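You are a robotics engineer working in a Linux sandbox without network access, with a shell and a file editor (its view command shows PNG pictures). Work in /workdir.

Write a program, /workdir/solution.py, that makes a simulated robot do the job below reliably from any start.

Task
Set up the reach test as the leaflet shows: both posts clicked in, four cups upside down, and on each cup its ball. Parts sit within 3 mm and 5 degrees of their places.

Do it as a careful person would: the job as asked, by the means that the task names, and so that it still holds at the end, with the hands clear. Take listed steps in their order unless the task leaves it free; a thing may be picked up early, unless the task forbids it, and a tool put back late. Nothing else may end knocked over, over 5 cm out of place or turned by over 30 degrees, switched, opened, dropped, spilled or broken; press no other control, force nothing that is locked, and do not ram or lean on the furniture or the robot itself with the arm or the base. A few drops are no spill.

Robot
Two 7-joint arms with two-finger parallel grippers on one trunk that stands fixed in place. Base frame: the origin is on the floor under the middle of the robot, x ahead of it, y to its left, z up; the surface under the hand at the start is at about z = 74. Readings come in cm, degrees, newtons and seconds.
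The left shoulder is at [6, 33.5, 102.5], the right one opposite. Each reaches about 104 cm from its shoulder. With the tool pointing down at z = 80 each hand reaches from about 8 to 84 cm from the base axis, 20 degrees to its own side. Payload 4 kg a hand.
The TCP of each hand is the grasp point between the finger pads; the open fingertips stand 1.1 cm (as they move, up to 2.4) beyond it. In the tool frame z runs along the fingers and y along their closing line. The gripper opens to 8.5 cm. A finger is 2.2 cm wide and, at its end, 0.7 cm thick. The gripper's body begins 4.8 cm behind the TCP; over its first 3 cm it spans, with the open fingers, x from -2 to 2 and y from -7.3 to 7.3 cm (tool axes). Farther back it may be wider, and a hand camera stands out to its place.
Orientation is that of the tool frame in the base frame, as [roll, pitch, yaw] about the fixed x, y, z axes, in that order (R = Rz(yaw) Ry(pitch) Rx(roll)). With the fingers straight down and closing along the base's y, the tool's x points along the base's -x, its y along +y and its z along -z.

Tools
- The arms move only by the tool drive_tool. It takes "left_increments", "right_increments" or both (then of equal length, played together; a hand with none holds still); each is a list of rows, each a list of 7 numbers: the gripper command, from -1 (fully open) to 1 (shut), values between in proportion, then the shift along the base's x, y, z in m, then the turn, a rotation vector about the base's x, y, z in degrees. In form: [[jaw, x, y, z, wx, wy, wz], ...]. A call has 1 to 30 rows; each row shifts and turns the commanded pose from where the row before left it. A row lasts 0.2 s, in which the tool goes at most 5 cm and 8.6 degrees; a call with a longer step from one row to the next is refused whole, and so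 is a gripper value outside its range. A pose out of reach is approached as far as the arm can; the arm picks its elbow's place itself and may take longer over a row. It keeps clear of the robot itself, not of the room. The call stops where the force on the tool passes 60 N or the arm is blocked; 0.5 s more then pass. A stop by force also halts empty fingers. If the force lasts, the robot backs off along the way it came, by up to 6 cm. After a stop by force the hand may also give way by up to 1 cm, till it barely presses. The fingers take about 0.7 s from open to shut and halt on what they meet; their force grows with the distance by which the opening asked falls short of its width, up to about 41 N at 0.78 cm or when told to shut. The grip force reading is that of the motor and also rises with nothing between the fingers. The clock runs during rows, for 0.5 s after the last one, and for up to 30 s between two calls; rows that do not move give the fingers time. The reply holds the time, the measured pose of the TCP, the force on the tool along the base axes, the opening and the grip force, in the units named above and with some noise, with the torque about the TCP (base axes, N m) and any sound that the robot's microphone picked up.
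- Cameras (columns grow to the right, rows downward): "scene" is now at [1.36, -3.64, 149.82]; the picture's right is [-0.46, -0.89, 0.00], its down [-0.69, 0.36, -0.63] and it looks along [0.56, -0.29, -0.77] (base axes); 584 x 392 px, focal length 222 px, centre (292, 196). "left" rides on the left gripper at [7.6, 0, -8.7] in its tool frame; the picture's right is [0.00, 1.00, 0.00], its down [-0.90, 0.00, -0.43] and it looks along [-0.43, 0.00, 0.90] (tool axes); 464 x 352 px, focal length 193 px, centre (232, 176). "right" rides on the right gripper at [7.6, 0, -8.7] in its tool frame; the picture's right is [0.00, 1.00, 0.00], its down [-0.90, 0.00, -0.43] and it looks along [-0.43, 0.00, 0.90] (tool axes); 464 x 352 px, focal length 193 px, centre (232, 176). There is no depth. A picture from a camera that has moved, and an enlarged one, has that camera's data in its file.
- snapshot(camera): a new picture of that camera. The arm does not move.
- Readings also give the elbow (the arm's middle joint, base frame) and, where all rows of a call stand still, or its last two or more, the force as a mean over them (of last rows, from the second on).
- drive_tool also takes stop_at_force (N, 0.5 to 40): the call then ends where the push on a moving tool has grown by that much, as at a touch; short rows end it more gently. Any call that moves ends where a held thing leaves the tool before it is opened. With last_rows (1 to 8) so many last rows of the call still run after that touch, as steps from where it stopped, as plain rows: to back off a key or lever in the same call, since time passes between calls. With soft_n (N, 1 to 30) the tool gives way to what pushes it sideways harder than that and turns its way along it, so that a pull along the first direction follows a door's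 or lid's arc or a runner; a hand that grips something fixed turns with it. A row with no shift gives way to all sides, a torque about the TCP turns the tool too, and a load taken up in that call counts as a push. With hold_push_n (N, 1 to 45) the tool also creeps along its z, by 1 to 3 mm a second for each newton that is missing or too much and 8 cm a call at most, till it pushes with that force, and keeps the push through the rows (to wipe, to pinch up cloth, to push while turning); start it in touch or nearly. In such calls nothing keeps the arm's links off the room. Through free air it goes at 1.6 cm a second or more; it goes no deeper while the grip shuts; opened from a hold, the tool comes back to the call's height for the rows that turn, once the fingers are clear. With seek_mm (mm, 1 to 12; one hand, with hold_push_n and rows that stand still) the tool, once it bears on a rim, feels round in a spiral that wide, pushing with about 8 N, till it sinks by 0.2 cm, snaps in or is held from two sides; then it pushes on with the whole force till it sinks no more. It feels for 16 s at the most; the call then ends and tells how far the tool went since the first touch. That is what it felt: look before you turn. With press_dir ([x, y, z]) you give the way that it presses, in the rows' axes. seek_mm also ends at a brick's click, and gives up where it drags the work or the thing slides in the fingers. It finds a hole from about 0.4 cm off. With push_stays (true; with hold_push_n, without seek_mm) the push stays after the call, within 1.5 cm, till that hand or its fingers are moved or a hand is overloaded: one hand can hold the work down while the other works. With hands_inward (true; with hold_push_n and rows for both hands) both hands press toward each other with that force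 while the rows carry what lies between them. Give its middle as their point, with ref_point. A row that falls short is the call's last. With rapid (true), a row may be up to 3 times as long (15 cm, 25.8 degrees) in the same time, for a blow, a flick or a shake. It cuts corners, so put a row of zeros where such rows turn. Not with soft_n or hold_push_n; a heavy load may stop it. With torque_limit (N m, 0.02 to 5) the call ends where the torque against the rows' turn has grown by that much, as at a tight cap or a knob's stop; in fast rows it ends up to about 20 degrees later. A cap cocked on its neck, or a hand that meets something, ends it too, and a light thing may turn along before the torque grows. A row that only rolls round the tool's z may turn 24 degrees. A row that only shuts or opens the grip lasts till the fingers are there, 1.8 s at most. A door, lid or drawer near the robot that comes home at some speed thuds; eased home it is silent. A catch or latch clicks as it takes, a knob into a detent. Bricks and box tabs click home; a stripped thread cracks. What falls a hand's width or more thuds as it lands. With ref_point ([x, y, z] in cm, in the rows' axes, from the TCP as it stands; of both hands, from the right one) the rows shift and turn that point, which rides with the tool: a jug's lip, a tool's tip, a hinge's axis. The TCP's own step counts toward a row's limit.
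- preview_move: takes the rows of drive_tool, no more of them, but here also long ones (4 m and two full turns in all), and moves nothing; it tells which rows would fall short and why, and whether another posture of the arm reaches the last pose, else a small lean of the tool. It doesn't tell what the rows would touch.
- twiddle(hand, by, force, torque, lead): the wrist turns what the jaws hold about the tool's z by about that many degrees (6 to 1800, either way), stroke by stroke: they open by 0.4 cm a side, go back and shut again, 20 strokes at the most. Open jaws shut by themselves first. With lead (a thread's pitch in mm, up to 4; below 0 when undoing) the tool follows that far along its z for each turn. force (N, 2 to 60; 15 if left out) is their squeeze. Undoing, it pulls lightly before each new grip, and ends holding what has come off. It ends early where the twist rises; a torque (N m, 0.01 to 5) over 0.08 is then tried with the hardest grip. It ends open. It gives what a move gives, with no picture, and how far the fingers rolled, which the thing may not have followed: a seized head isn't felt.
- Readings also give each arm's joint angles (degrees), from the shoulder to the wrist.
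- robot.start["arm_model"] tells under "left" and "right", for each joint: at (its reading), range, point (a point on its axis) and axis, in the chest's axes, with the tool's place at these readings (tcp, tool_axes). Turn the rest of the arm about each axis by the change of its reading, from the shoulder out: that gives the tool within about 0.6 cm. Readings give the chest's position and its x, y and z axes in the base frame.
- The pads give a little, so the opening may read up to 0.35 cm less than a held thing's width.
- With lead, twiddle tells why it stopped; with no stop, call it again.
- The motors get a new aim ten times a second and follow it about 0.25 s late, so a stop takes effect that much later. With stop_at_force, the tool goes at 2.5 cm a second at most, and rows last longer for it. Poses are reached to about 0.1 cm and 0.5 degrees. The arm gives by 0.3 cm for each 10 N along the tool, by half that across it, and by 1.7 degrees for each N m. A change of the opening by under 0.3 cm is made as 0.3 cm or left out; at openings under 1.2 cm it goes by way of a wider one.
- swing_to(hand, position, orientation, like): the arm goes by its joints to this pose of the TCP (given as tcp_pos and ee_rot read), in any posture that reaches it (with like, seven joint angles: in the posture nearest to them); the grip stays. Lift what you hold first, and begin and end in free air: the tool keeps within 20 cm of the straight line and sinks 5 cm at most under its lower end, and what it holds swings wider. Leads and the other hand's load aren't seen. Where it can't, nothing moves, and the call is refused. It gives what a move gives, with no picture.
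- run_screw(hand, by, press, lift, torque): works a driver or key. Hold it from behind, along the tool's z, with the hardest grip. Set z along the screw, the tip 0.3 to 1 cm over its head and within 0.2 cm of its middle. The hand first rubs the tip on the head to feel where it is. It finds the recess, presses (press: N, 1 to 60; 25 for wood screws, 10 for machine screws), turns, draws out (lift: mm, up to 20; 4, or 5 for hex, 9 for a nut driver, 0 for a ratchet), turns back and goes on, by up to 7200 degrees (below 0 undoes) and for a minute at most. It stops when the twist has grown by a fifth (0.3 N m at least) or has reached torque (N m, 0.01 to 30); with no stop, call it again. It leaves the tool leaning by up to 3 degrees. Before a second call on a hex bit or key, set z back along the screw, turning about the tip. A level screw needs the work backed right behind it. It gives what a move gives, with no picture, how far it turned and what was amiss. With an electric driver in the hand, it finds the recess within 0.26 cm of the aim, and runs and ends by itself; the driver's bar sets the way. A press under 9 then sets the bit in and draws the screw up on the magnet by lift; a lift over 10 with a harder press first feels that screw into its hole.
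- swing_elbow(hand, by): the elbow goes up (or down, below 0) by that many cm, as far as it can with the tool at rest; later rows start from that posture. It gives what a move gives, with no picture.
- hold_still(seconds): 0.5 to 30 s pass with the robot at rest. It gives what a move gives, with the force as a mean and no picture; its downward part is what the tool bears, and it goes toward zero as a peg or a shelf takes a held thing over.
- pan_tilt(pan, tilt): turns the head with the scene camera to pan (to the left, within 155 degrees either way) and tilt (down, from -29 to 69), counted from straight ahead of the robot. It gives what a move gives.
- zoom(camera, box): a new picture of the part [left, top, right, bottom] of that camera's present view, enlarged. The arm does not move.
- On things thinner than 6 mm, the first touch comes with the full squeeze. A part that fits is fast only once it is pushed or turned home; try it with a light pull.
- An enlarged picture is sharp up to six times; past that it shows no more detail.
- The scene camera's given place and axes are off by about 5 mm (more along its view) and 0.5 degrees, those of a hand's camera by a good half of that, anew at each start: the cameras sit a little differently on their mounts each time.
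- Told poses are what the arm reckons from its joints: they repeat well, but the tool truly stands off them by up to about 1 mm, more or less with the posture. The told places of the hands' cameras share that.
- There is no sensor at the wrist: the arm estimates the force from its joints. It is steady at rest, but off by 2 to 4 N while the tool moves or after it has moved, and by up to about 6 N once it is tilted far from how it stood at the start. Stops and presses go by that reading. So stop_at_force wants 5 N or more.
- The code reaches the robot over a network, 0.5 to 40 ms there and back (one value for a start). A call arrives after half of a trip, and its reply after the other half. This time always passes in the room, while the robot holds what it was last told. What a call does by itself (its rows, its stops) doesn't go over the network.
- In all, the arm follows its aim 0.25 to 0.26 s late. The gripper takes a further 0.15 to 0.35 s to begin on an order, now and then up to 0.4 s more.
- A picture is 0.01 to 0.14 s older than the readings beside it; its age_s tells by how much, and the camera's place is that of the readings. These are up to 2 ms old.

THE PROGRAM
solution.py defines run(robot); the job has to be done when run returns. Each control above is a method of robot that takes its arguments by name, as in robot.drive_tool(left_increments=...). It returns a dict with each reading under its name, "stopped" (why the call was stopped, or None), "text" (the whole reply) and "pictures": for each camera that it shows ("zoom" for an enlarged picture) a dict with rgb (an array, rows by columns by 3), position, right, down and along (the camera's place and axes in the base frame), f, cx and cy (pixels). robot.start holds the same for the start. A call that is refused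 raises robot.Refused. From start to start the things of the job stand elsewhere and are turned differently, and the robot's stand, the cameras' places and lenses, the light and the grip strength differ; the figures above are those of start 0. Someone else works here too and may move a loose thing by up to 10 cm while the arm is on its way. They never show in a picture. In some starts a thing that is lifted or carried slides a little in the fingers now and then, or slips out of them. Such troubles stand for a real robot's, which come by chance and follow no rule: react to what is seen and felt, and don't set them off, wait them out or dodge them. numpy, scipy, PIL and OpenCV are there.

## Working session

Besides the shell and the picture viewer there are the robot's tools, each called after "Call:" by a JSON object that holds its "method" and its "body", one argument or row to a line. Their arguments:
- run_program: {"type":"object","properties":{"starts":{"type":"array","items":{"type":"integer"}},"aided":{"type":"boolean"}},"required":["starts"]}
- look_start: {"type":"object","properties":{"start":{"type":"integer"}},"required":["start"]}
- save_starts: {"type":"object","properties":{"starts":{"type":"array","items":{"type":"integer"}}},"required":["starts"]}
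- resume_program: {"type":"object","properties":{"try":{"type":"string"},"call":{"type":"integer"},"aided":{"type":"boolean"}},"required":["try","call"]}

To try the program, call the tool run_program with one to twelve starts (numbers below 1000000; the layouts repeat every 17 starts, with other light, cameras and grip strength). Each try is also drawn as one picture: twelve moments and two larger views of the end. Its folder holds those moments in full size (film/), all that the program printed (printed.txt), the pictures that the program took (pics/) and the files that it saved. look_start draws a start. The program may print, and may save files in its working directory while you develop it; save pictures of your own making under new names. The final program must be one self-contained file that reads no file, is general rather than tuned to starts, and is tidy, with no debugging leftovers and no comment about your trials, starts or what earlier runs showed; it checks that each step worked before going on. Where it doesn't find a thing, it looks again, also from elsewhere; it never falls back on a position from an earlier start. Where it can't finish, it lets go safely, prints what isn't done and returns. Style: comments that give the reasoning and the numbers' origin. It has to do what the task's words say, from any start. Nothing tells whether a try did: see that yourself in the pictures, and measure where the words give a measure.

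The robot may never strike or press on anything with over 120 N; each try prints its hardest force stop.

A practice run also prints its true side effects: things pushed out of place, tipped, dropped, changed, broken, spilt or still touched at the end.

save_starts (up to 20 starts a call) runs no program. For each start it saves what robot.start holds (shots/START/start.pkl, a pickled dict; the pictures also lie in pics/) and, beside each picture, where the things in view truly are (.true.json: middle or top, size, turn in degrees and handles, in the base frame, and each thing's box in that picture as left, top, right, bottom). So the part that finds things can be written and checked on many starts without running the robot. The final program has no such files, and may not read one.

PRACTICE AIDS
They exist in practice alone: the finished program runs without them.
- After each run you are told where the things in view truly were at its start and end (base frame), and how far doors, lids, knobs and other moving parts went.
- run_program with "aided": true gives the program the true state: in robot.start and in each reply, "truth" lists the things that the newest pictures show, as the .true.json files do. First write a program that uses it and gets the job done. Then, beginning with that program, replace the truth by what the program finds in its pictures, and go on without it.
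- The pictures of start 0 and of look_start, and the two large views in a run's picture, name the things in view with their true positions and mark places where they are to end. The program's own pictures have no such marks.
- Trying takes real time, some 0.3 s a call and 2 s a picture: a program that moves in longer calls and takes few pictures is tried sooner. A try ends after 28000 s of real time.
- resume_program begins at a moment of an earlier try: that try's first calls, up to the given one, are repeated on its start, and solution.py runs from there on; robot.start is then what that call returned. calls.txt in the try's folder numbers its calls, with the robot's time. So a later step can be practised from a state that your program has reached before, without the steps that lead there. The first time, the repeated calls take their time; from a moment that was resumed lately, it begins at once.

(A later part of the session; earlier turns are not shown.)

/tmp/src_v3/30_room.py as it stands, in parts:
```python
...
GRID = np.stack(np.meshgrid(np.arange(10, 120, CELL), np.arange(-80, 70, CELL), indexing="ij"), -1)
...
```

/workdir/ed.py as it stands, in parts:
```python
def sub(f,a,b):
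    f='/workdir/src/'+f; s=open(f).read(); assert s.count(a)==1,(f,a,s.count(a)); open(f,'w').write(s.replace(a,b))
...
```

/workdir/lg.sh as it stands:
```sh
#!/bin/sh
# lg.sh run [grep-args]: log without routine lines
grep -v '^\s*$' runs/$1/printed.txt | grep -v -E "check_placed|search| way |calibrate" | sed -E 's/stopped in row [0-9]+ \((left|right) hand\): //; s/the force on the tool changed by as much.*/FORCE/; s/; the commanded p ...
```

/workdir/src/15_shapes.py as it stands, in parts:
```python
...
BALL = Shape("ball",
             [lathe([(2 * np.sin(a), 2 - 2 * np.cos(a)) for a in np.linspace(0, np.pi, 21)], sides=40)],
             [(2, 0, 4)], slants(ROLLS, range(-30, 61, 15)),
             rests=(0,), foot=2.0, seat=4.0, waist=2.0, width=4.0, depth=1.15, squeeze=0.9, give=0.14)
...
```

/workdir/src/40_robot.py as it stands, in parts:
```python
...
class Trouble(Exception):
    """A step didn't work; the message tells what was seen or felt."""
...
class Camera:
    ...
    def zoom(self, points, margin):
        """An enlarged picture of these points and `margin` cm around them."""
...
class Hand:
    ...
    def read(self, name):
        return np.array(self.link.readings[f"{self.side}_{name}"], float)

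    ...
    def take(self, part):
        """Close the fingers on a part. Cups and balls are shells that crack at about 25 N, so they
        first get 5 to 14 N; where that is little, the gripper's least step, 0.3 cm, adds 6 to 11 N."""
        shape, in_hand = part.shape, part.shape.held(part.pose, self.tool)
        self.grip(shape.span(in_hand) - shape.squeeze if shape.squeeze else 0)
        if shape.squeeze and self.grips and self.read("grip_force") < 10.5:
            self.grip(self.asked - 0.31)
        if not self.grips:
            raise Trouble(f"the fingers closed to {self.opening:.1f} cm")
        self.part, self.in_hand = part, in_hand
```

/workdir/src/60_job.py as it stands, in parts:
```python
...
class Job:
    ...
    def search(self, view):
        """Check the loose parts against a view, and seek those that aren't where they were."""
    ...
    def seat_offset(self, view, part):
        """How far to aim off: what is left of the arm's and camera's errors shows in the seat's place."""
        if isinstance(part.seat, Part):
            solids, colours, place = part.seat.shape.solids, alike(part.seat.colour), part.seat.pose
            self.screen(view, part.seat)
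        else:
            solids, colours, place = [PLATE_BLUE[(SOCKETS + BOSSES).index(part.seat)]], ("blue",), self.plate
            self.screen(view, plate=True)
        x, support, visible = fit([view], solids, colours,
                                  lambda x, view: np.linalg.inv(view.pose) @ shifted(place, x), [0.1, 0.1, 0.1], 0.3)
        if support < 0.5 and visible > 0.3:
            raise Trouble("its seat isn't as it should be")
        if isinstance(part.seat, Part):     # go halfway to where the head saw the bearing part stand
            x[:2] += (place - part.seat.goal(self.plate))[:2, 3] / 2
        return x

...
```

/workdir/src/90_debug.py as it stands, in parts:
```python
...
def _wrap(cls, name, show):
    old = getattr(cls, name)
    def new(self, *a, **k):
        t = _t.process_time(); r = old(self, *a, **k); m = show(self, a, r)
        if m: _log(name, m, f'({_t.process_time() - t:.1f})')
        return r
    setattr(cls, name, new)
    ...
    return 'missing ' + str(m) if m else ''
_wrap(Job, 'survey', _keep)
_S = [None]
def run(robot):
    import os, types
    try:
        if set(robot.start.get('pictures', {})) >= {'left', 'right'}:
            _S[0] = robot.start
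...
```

View /workdir/v/a.png

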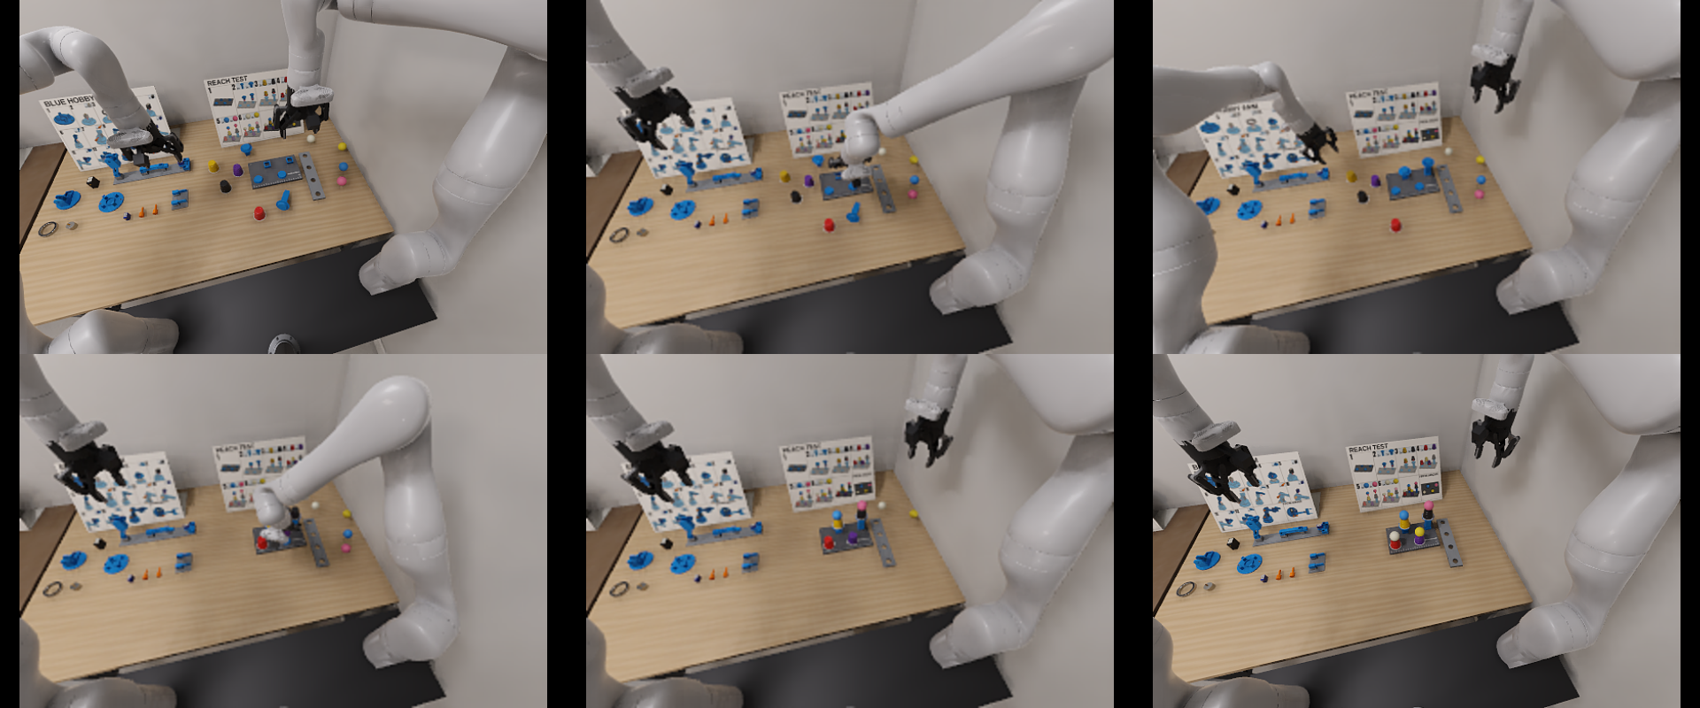

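```bash
cd /workdir && for s in 2 104 121; do python - <<E
import json,glob
for f in glob.glob('shots/$s/pics/*scene*.true.json'):
    d=json.load(open(f))
    d=d if isinstance(d,list) else d.get('things',d)
    for t in d:
        if 'holder' in str(t.get('name','')): print($s, t)
E
done; ./lg.sh 047_start209 | grep -n -B6 -A6 "between the" | cut -c1-170;  ./lg.sh 047_start212 | grep -n -B6 -A3 "seat isn" | cut -c1-170
```

```text
2 {'name': 'ball holder', 'centre': [50.6, -26.2, 74.5], 'size': [5.2, 25.6, 1.0], 'yaw': -93.0, 'tilt': 0, 'foot_top_z': [74.0, 75.0], 'box': [333, 165, 361, 225]}
104 {'name': 'ball holder', 'centre': [50.6, -26.2, 74.5], 'size': [5.2, 25.6, 1.0], 'yaw': -93.0, 'tilt': 0, 'foot_top_z': [74.0, 75.0], 'box': [295, 152, 332, 215]}
121 {'name': 'ball holder', 'centre': [50.6, -26.2, 74.5], 'size': [5.2, 25.6, 1.0], 'yaw': -93.0, 'tilt': 0, 'foot_top_z': [74.0, 75.0], 'box': [312, 165, 346, 227]}
57-[173 305s] fit#40 seat_offset blue x=[-0.08 0.01 0.02] sup=1.00 vis=0.71
58-[175 308s] drive_tool left z 79.65 F [-0.2, 0.7, 0.0] stopped: None []
59-[176 308s] fit#41 measure_held pink+red x=[ 0.05 0.04 -0.2 -0.03 -1.4 0.12 0.05] sup=0.99 vis=0.78
60-[182 321s] choose purple cup at [63.41 7.87 77.27] tilt 0 seated=True cost 4.2 right [62.8 7.98 78.36] roll -10 lean 30 sw -15 (0.5)
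61-[185 326s] fit#45 follow purple x=[-0.1 -0.03 0.05 0.08 -0.12 -3.29] sup=0.94 vis=1.00
62-[189 331s] fit#46 pick purple x=[0. 0. 0. 0. 0. 0.] sup=0.00 vis=1.00
63:Purple cup: it isn't between the fingers.
64-[194 338s] choose purple cup at [71.4 4.02 77.27] tilt 0 seated=True cost 5.0 right [70.78 3.89 78.36] roll 12 lean 30 sw -15 (0.4)
65-[197 345s] fit#50 follow purple x=[-0.23 -0.02 0.04 0.17 0.03 0.14] sup=0.90 vis=1.00
66-[200 349s] fit#51 pick purple x=[ 0.06 -0.02 -0. 0.07 0.03 7.24] sup=0.87 vis=1.00
67-[201 351s] grip 3.58 -> 3.77 F 10.4 (0.0)
68-[202 352s] grip 3.27 -> 3.63 F 22.7 (0.0)
69-[208 360s] fit#52 measure_held purple x=[ 0.06 0.04 -0.03 -0.44 1.66 0.73 0.5 ] sup=0.97 vis=0.74
98-[270 480s] fit#70 follow pink+red x=[-0.12 0.18 -0.05 0.08 0.12 0.69] sup=1.00 vis=1.00
99-[273 484s] fit#71 pick pink+red x=[-0.04 0.01 0. -0.07 0.04 -1.84] sup=0.95 vis=1.00
100-[274 486s] grip 3.10 -> 3.46 F 9.8 (0.0)
101-[275 488s] grip 2.79 -> 3.35 F 17.3 (0.0)
102-[279 492s] fit#72 measure_held pink+red x=[-0.03 -0.15 0.04 -0.25 0.42 -0.17 0.11] sup=1.00 vis=0.66
103-[279 492s] fit#73 seat_offset black x=[-0.16 0.06 0.03] sup=0.30 vis=0.72
104:Pink ball: its seat isn't as it should be.
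105-[282 503s] carry aside to [34. 4. 76.11] tilt 30 [34.64 3.93 83.12] roll -180 lean 30 (0.5)
106-[286 509s] drive_tool right z 77.05 F [-0.4, -2.9, -0.4] stopped: None []
107-[294 525s] choose pink ball at [33.97 3.99 76.1 ] tilt 30 seated=True cost 5.9 right [34.27 3.92 77.19] roll -167 lean 14 sw -15 (1.0)
```

```bash
cd /workdir && python - <<'E'
import glob,re
rows=[]
for d in sorted(glob.glob('runs/04[1-7]*')):
    L=[l for l in open(d+'/printed.txt') if ' grip ' in l or ' choose ' in l]
    name=None; prev=None
    for l in L:
        if ' choose ' in l:
            name=' '.join(l.split('choose ')[1].split()[:2]); tilt=re.search(r'tilt (\d+)',l).group(1); prev=None; continue
        m=re.search(r'grip ([\d.]+) -> ([\d.]+) F ([\d.]+)',l)
        a,w,f=map(float,m.groups())
        if 'post' in name or a==0: continue
        if prev and abs(prev[0]-a-0.31)<0.02: rows[-1]+= [w,f]; prev=None
        else: rows.append([d[5:],name,tilt,a,w,f]); prev=(a,w,f)
for kind in ('cup','ball'):
    r=[x for x in rows if kind in x[1]]
    print(kind,len(r))
    r.sort(key=lambda x:-x[-1])
    for x in r[:12]: print('  ',x)
    print('   single:',sorted(x[5] for x in r if len(x)==6))
E
grep -h "seat_offset black" runs/047*/printed.txt runs/041*/printed.txt | cut -c1-120
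python - <<'E'
from PIL import Image
import glob
fs=[]
for d in sorted(glob.glob('/workdir/runs/047*')):
    for l in open(d+'/printed.txt'):
        if 'seat_offset black' in l:
            n=int(l.split('fit#')[1].split()[0]); fs.append(f'{d}/f{n:03d}_seat_offset.jpg')
ims=[Image.open(f) for f in fs][:12]
w,h=ims[0].size
o=Image.new('RGB',(w*4,h*3))
for i,im in enumerate(ims): o.paste(im,((i%4)*w,(i//4)*h))
o.thumbnail((1800,1200)); o.save('/workdir/v/a.png'); print(fs)
E
```

```text
[210 351s]   fit#60 seat_offset black x=[-0.07 -0.01  0.06] sup=0.69 vis=0.72
[234 396s]   fit#63 seat_offset black x=[-0.1  -0.02  0.1 ] sup=0.90 vis=0.94
[218 326s]   fit#62 seat_offset black x=[-0.03 -0.01  0.07] sup=0.76 vis=0.75
[256 433s]   fit#72 seat_offset black x=[0.06 0.01 0.07] sup=0.64 vis=0.93
[246 421s]   fit#69 seat_offset black x=[-0.06 -0.11  0.07] sup=0.71 vis=0.70
[209 305s]   fit#60 seat_offset black x=[-0.15 -0.05  0.05] sup=0.87 vis=0.92
[279 492s]   fit#73 seat_offset black x=[-0.16  0.06  0.03] sup=0.30 vis=0.72
[307 551s]   fit#81 seat_offset black x=[ 0.03 -0.17  0.02] sup=0.51 vis=0.72
[223 363s]   fit#63 seat_offset black x=[-0.03 -0.03  0.02] sup=0.70 vis=0.74
[299 533s]   fit#82 seat_offset black x=[-0.1  -0.09  0.06] sup=0.77 vis=0.72
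[284 524s]   fit#85 seat_offset black x=[-0.14 -0.04  0.01] sup=0.60 vis=0.75
[242 400s]   fit#73 seat_offset black x=[-0.04  0.01  0.07] sup=0.83 vis=0.71
[348 664s]   fit#86 seat_offset black x=[-0.01 -0.13  0.02] sup=0.70 vis=0.72
[241 438s]   fit#62 seat_offset black x=[ 0.12 -0.23 -0.  ] sup=0.58 vis=0.72
['/workdir/runs/047_start206/f060_seat_offset.jpg', '/workdir/runs/047_start207/f063_seat_offset.jpg', '/workdir/runs/047_start208/f062_seat_offset.jpg', '/workdir/runs/047_start209/f072_seat_offset.jpg', '/workdir/runs/047_start210/f069_seat_offset.jpg', '/workdir/runs/047_start211/f060_seat_offset.jpg', '/workdir/runs/047_start212/f073_seat_offset.jpg', '/workdir/runs/047_start212/f081_seat_offset.jpg', '/workdir/runs/047_start213/f063_seat_offset.jpg']Traceback (most recent call last):
  File "<stdin>", line 11, in <module>
TypeError: argument of type 'NoneType' is not iterable
```

View /workdir/v/a.png

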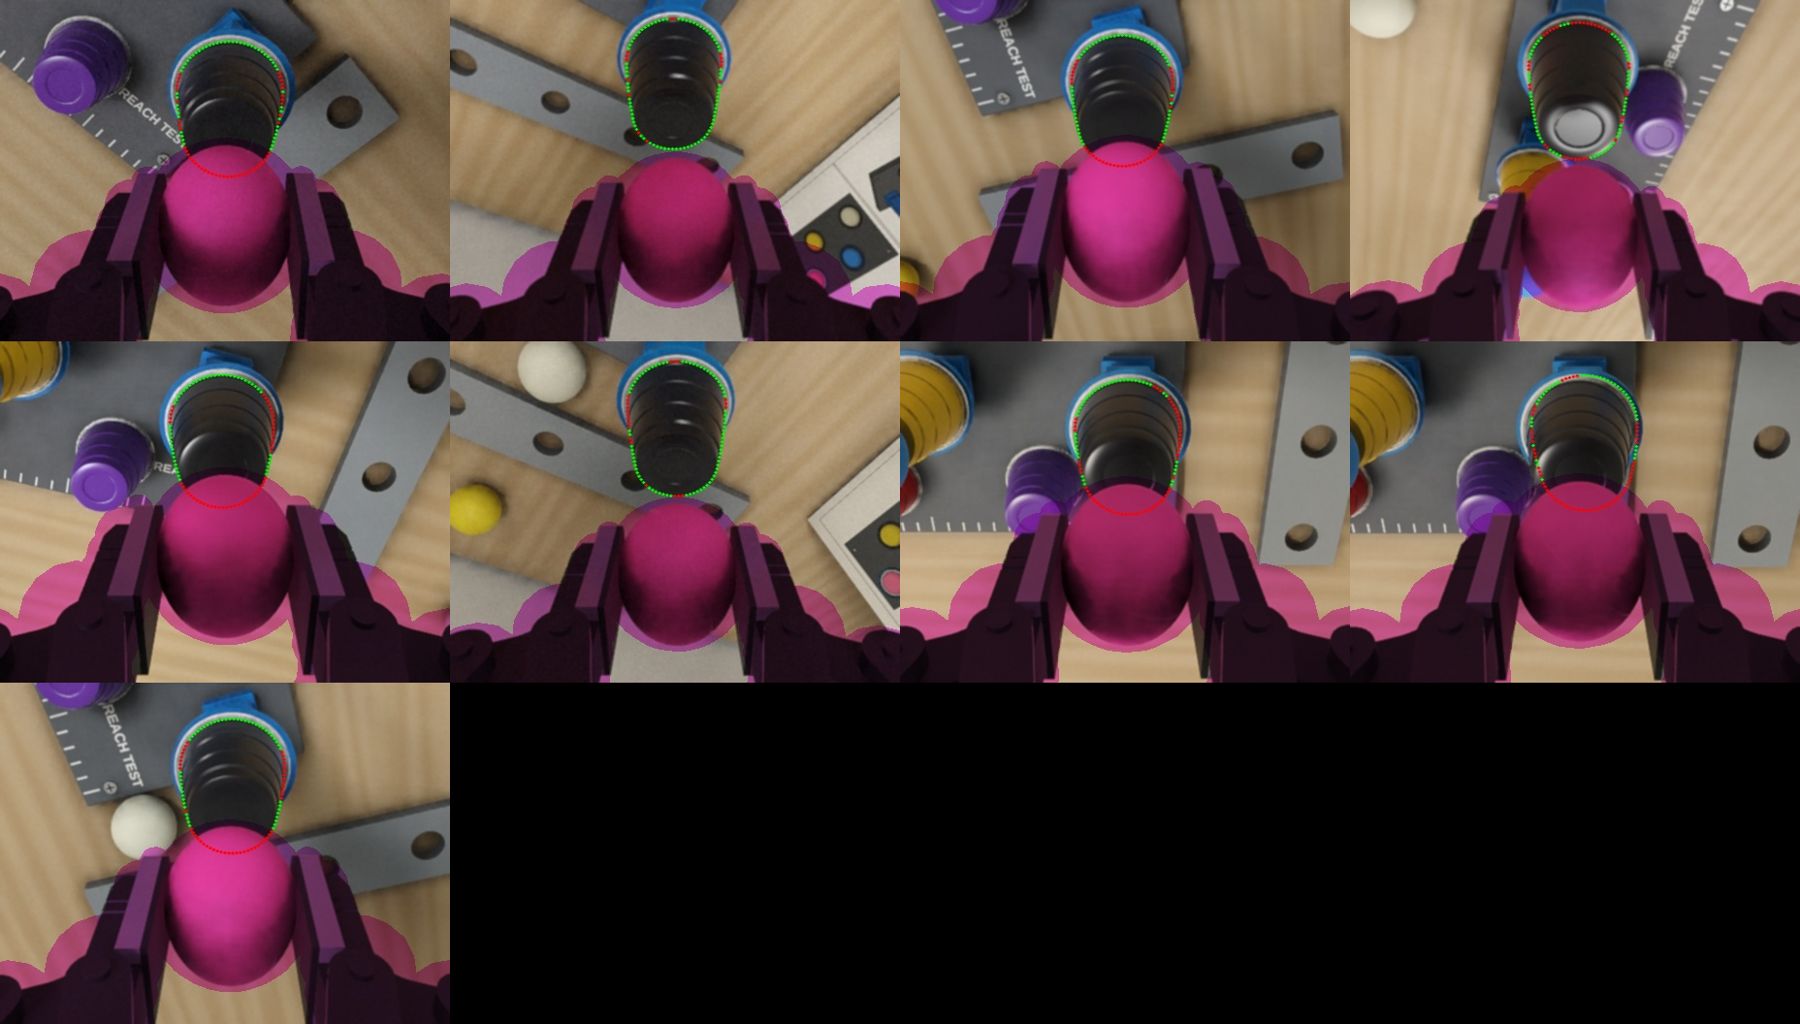

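```bash
cd /workdir && cat > t_grip.py <<'E'
import glob,re,sys
rows=[]
for d in sorted(sum([glob.glob('runs/'+p+'*') for p in sys.argv[1:]],[])):
    L=[l for l in open(d+'/printed.txt') if ' grip ' in l or ' choose ' in l]
    name=None; prev=None
    for l in L:
        if ' choose ' in l:
            name=' '.join(l.split('choose ')[1].split()[:2]); tilt=re.search(r'tilt (\d+)',l).group(1); prev=None; continue
        m=re.search(r'grip ([\d.]+) -> ([\d.]+) F ([\d.]+)',l)
        if not m or name is None: continue
        a,w,f=map(float,m.groups())
        if 'post' in name or a==0: continue
        if prev and abs(prev[0]-a-0.31)<0.02: rows[-1]+= [w,f]; prev=None
        else: rows.append([d[5:],name,tilt,a,w,f]); prev=(a,w,f)
for kind in ('cup','ball'):
    r=[x for x in rows if kind in x[1]]
    print(kind,len(r))
    r.sort(key=lambda x:-x[-1])
    for x in r[:10]: print('  ',x)
    print('   single:',sorted(x[5] for x in r if len(x)==6))
    print('   first of double:',sorted(x[5] for x in r if len(x)==8))
E
python t_grip.py 041 047
```

```text
cup 58
   ['047_start209', 'purple cup', '0', 3.58, 3.77, 10.4, 3.63, 22.7]
   ['047_start209', 'black cup', '0', 3.52, 3.74, 9.0, 3.59, 21.5]
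   ['047_start213', 'red cup', '0', 3.56, 3.78, 8.7, 3.65, 21.5]
   ['047_start208', 'black cup', '0', 3.53, 3.76, 8.6, 3.68, 20.2]
   ['047_start210', 'purple cup', '0', 3.5, 3.72, 8.5, 3.64, 20.2]
   ['047_start208', 'yellow cup', '0', 3.53, 3.76, 8.4, 3.68, 20.0]
   ['047_start213', 'purple cup', '0', 3.57, 3.71, 7.8, 3.65, 19.9]
   ['047_start210', 'yellow cup', '0', 3.58, 3.79, 8.0, 3.72, 19.6]
   ['041_start201', 'black cup', '0', 3.55, 3.72, 10.3, 3.68, 19.4]
   ['047_start210', 'red cup', '0', 3.58, 3.84, 7.4, 3.72, 19.1]
   single: [10.7, 10.7, 10.9, 14.7]
   first of double: [4.9, 4.9, 5.2, 5.3, 5.5, 5.6, 5.8, 5.9, 5.9, 6.0, 6.2, 6.3, 6.4, 6.4, 6.4, 6.4, 6.4, 6.5, 6.5, 6.6, 6.7, 6.7, 6.8, 6.9, 6.9, 6.9, 7.0, 7.0, 7.2, 7.2, 7.2, 7.4, 7.6, 7.6, 7.7, 7.8, 7.8, 8.0, 8.0, 8.1, 8.2, 8.4, 8.5, 8.5, 8.6, 8.6, 8.7, 8.7, 8.7, 8.9, 8.9, 9.0, 10.3, 10.4]
ball 86
   ['041_start201', 'blue ball', '0', 3.35, 3.4, 30.5]
   ['041_start201', 'yellow ball', '0', 3.35, 3.28, 28.6]
   ['041_start201', 'blue ball', '0', 3.35, 3.23, 27.4]
   ['047_start208', 'white ball', '0', 3.1, 3.48, 10.2, 3.36, 19.5]
   ['047_start208', 'pink ball', '0', 3.1, 3.48, 10.1, 3.36, 19.4]
   ['047_start207', 'pink ball', '0', 3.1, 3.45, 10.4, 3.36, 19.2]
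   ['047_start208', 'blue ball', '0', 3.1, 3.44, 9.5, 3.36, 19.1]
   ['047_start208', 'white ball', '0', 3.1, 3.44, 9.4, 3.36, 19.0]
   ['047_start208', 'yellow ball', '0', 3.1, 3.44, 10.0, 3.36, 18.9]
   ['047_start208', 'pink ball', '0', 3.1, 3.48, 9.1, 3.36, 18.4]
   single: [0.0, 0.0, 0.0, 0.0, 0.0, 0.0, 0.0, 0.1, 0.1, 0.1, 0.1, 0.1, 0.1, 0.1, 0.1, 0.1, 0.1, 0.2, 0.2, 10.7, 10.9, 10.9, 10.9, 11.0, 11.0, 11.1, 12.4, 12.9, 13.0, 13.0, 13.2, 13.4, 13.4, 14.1, 16.8, 27.4, 28.6, 30.5]
   first of double: [4.2, 4.3, 4.5, 4.5, 4.7, 4.9, 4.9, 5.1, 5.1, 5.2, 5.2, 5.2, 5.3, 5.3, 5.3, 5.4, 5.4, 5.5, 5.6, 5.8, 6.0, 6.2, 8.1, 8.1, 8.5, 8.5, 8.5, 8.7, 8.8, 9.1, 9.1, 9.2, 9.2, 9.4, 9.5, 9.5, 9.7, 9.7, 9.8, 9.8, 9.8, 9.9, 10.0, 10.1, 10.2, 10.2, 10.2, 10.4]
```

```bash
cd /workdir && cat ed.py; ls shots | tr '\n' ' '; python - <<'E'
import json,glob
d=json.load(open(glob.glob('/workdir/shots/104/pics/*scene*.true.json')[0]))
print(type(d), list(d)[:5] if isinstance(d,dict) else len(d))
d=d if isinstance(d,list) else d.get('things',d)
for t in d: print(str(t)[:170])
E
```

```text
def sub(f,a,b):
    f='/workdir/src/'+f; s=open(f).read(); assert s.count(a)==1,(f,a,s.count(a)); open(f,'w').write(s.replace(a,b))
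def block(f,a,b,new):
    """replace from a up to (not incl.) b"""
    f='/workdir/src/'+f; s=open(f).read(); i=s.index(a); j=s.index(b,i+1) if b else len(s); open(f,'w').write(s[:i]+new+s[j:])
0 1 10 102 103 104 105 106 107 108 109 11 110 111 112 113 114 115 116 117 118 119 12 120 121 13 14 15 16 2 3 4 5 6 7 8 9 <class 'dict'> ['time_s', 'things']
{'name': 'target cup', 'centre': [36.9, -0.8, 76.2], 'size': [5.0, 5.0, 4.5], 'yaw': 86.0, 'tilt': 180, 'foot_top_z': [74.0, 78.5], 'box': [242, 227, 258, 245]}
{'name': 'target ball', 'centre': [70.0, -32.4, 76.0], 'size': [4.0, 4.0, 4.0], 'yaw': 178.0, 'tilt': 0, 'foot_top_z': [74.0, 78.0], 'box': [304, 131, 314, 142]}
{'name': 'target cup', 'centre': [64.3, 15.1, 76.2], 'size': [5.0, 5.0, 4.5], 'yaw': 108.0, 'tilt': 180, 'foot_top_z': [74.0, 78.5], 'box': [178, 171, 195, 188]}
{'name': 'target ball', 'centre': [50.1, -41.0, 76.0], 'size': [4.0, 4.0, 4.0], 'yaw': 65.0, 'tilt': 0, 'foot_top_z': [74.0, 78.0], 'box': [346, 163, 358, 175]}
{'name': 'target cup', 'centre': [59.5, 4.7, 76.2], 'size': [5.0, 5.0, 4.5], 'yaw': 94.0, 'tilt': 180, 'foot_top_z': [74.0, 78.5], 'box': [211, 174, 226, 191]}
{'name': 'target ball', 'centre': [61.5, -45.4, 76.0], 'size': [4.0, 4.0, 4.0], 'yaw': -167.0, 'tilt': 102, 'foot_top_z': [72.8, 79.2], 'box': [344, 138, 355, 149]}
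{'name': 'target cup', 'centre': [52.3, 10.8, 76.2], 'size': [5.0, 5.0, 4.5], 'yaw': 88.0, 'tilt': 180, 'foot_top_z': [74.0, 78.5], 'box': [196, 196, 212, 213]}
{'name': 'target ball', 'centre': [43.1, -37.2, 76.0], 'size': [4.0, 4.0, 4.0], 'yaw': -76.0, 'tilt': 0, 'foot_top_z': [74.0, 78.0], 'box': [345, 182, 357, 193]}
{'name': 'short post', 'centre': [69.3, -0.8, 76.6], 'size': [5.4, 5.4, 5.2], 'yaw': -74.0, 'tilt': 0, 'foot_top_z': [74.0, 79.2], 'box': [219, 147, 235, 163]}
{'name': 'tall post', 'centre': [40.4, -11.7, 75.9], 'size': [5.4, 5.4, 8.6], 'yaw': -29.0, 'tilt': 77, 'foot_top_z': [72.3, 79.5], 'box': [270, 203, 287, 229]}
{'name': 'ball holder', 'centre': [50.6, -26.2, 74.5], 'size': [5.2, 25.6, 1.0], 'yaw': -93.0, 'tilt': 0, 'foot_top_z': [74.0, 75.0], 'box': [295, 152, 332, 215]}
{'name': 'gripper finger', 'centre': [49.1, 28.9, 75.8], 'size': [5.5, 1.3, 2.6], 'yaw': -90.0, 'tilt': 0, 'foot_top_z': [74.5, 77.1], 'box': [133, 224, 154, 233]}
{'name': 'gripper finger', 'centre': [53.9, 28.9, 75.8], 'size': [5.5, 1.3, 2.6], 'yaw': -90.0, 'tilt': 0, 'foot_top_z': [74.5, 77.1], 'box': [133, 211, 154, 220]}
{'name': 'finger stand', 'centre': [51.5, 29.5, 74.7], 'size': [6.2, 8.4, 1.5], 'yaw': -90.0, 'tilt': 0, 'foot_top_z': [74.0, 75.5], 'box': [134, 211, 156, 240]}
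{'name': 'joint pin', 'centre': [49.0, 38.5, 74.8], 'size': [1.6, 1.6, 4.1], 'yaw': -90.0, 'tilt': 90, 'foot_top_z': [74.0, 75.6], 'box': [110, 233, 117, 247]}
{'name': 'joint pin', 'centre': [49.0, 43.5, 74.8], 'size': [1.6, 1.6, 4.1], 'yaw': -90.0, 'tilt': 90, 'foot_top_z': [74.0, 75.6], 'box': [91, 238, 99, 252]}
```

```bash
cd /workdir && cp -r src /tmp/src_v4 && python - <<'E'
from ed import *
sub('40_robot.py','''first get 5 to 14 N; where that is little, the gripper's least step, 0.3 cm, adds 6 to 11 N."""''','''first get 5 to 14 N; where that is little, the gripper's least step, 0.3 cm, adds 6 to 13 N."""''')
sub('40_robot.py','self.read("grip_force") < 10.5','self.read("grip_force") < 10')
sub('60_job.py','''        if support < 0.5 and visible > 0.3:
            raise Trouble("its seat isn't as it should be")
        if isinstance(part.seat, Part):     # go halfway to where the head saw the bearing part stand
''','''        if support < (0.15 if part.shape is BALL else 0.5) and visible > 0.3:
            raise Trouble("its seat isn't as it should be")
        if support < 0.6:       # sheen may spoil most of a cup's outline; the head's view is better then
            x[:] = 0
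        if isinstance(part.seat, Part):     # go halfway to where the head saw the bearing part stand
''')
s=open('src/90_debug.py').read()
s=s.replace("_wrap(Job, 'survey', _keep)","""_wrap(Job, 'survey', _keep)
def _leaf(s, a, r):
    room = s.planner.room; pts = GRID[room.leaflets & (GRID[..., 1] < 12)]
    if len(pts):
        v = s.head.zoom(np.c_[pts, np.full(len(pts), s.level)], 0); cv2.imwrite('leaflet.png', np.uint8(np.clip(v.name['rgb'] * v.gain, 0, 255))[..., ::-1])
_wrap(Job, 'calibrate', _leaf)""")
open('src/90_debug.py','w').write(s)
E
./mk.sh
```

```text
1712 solution.py
```

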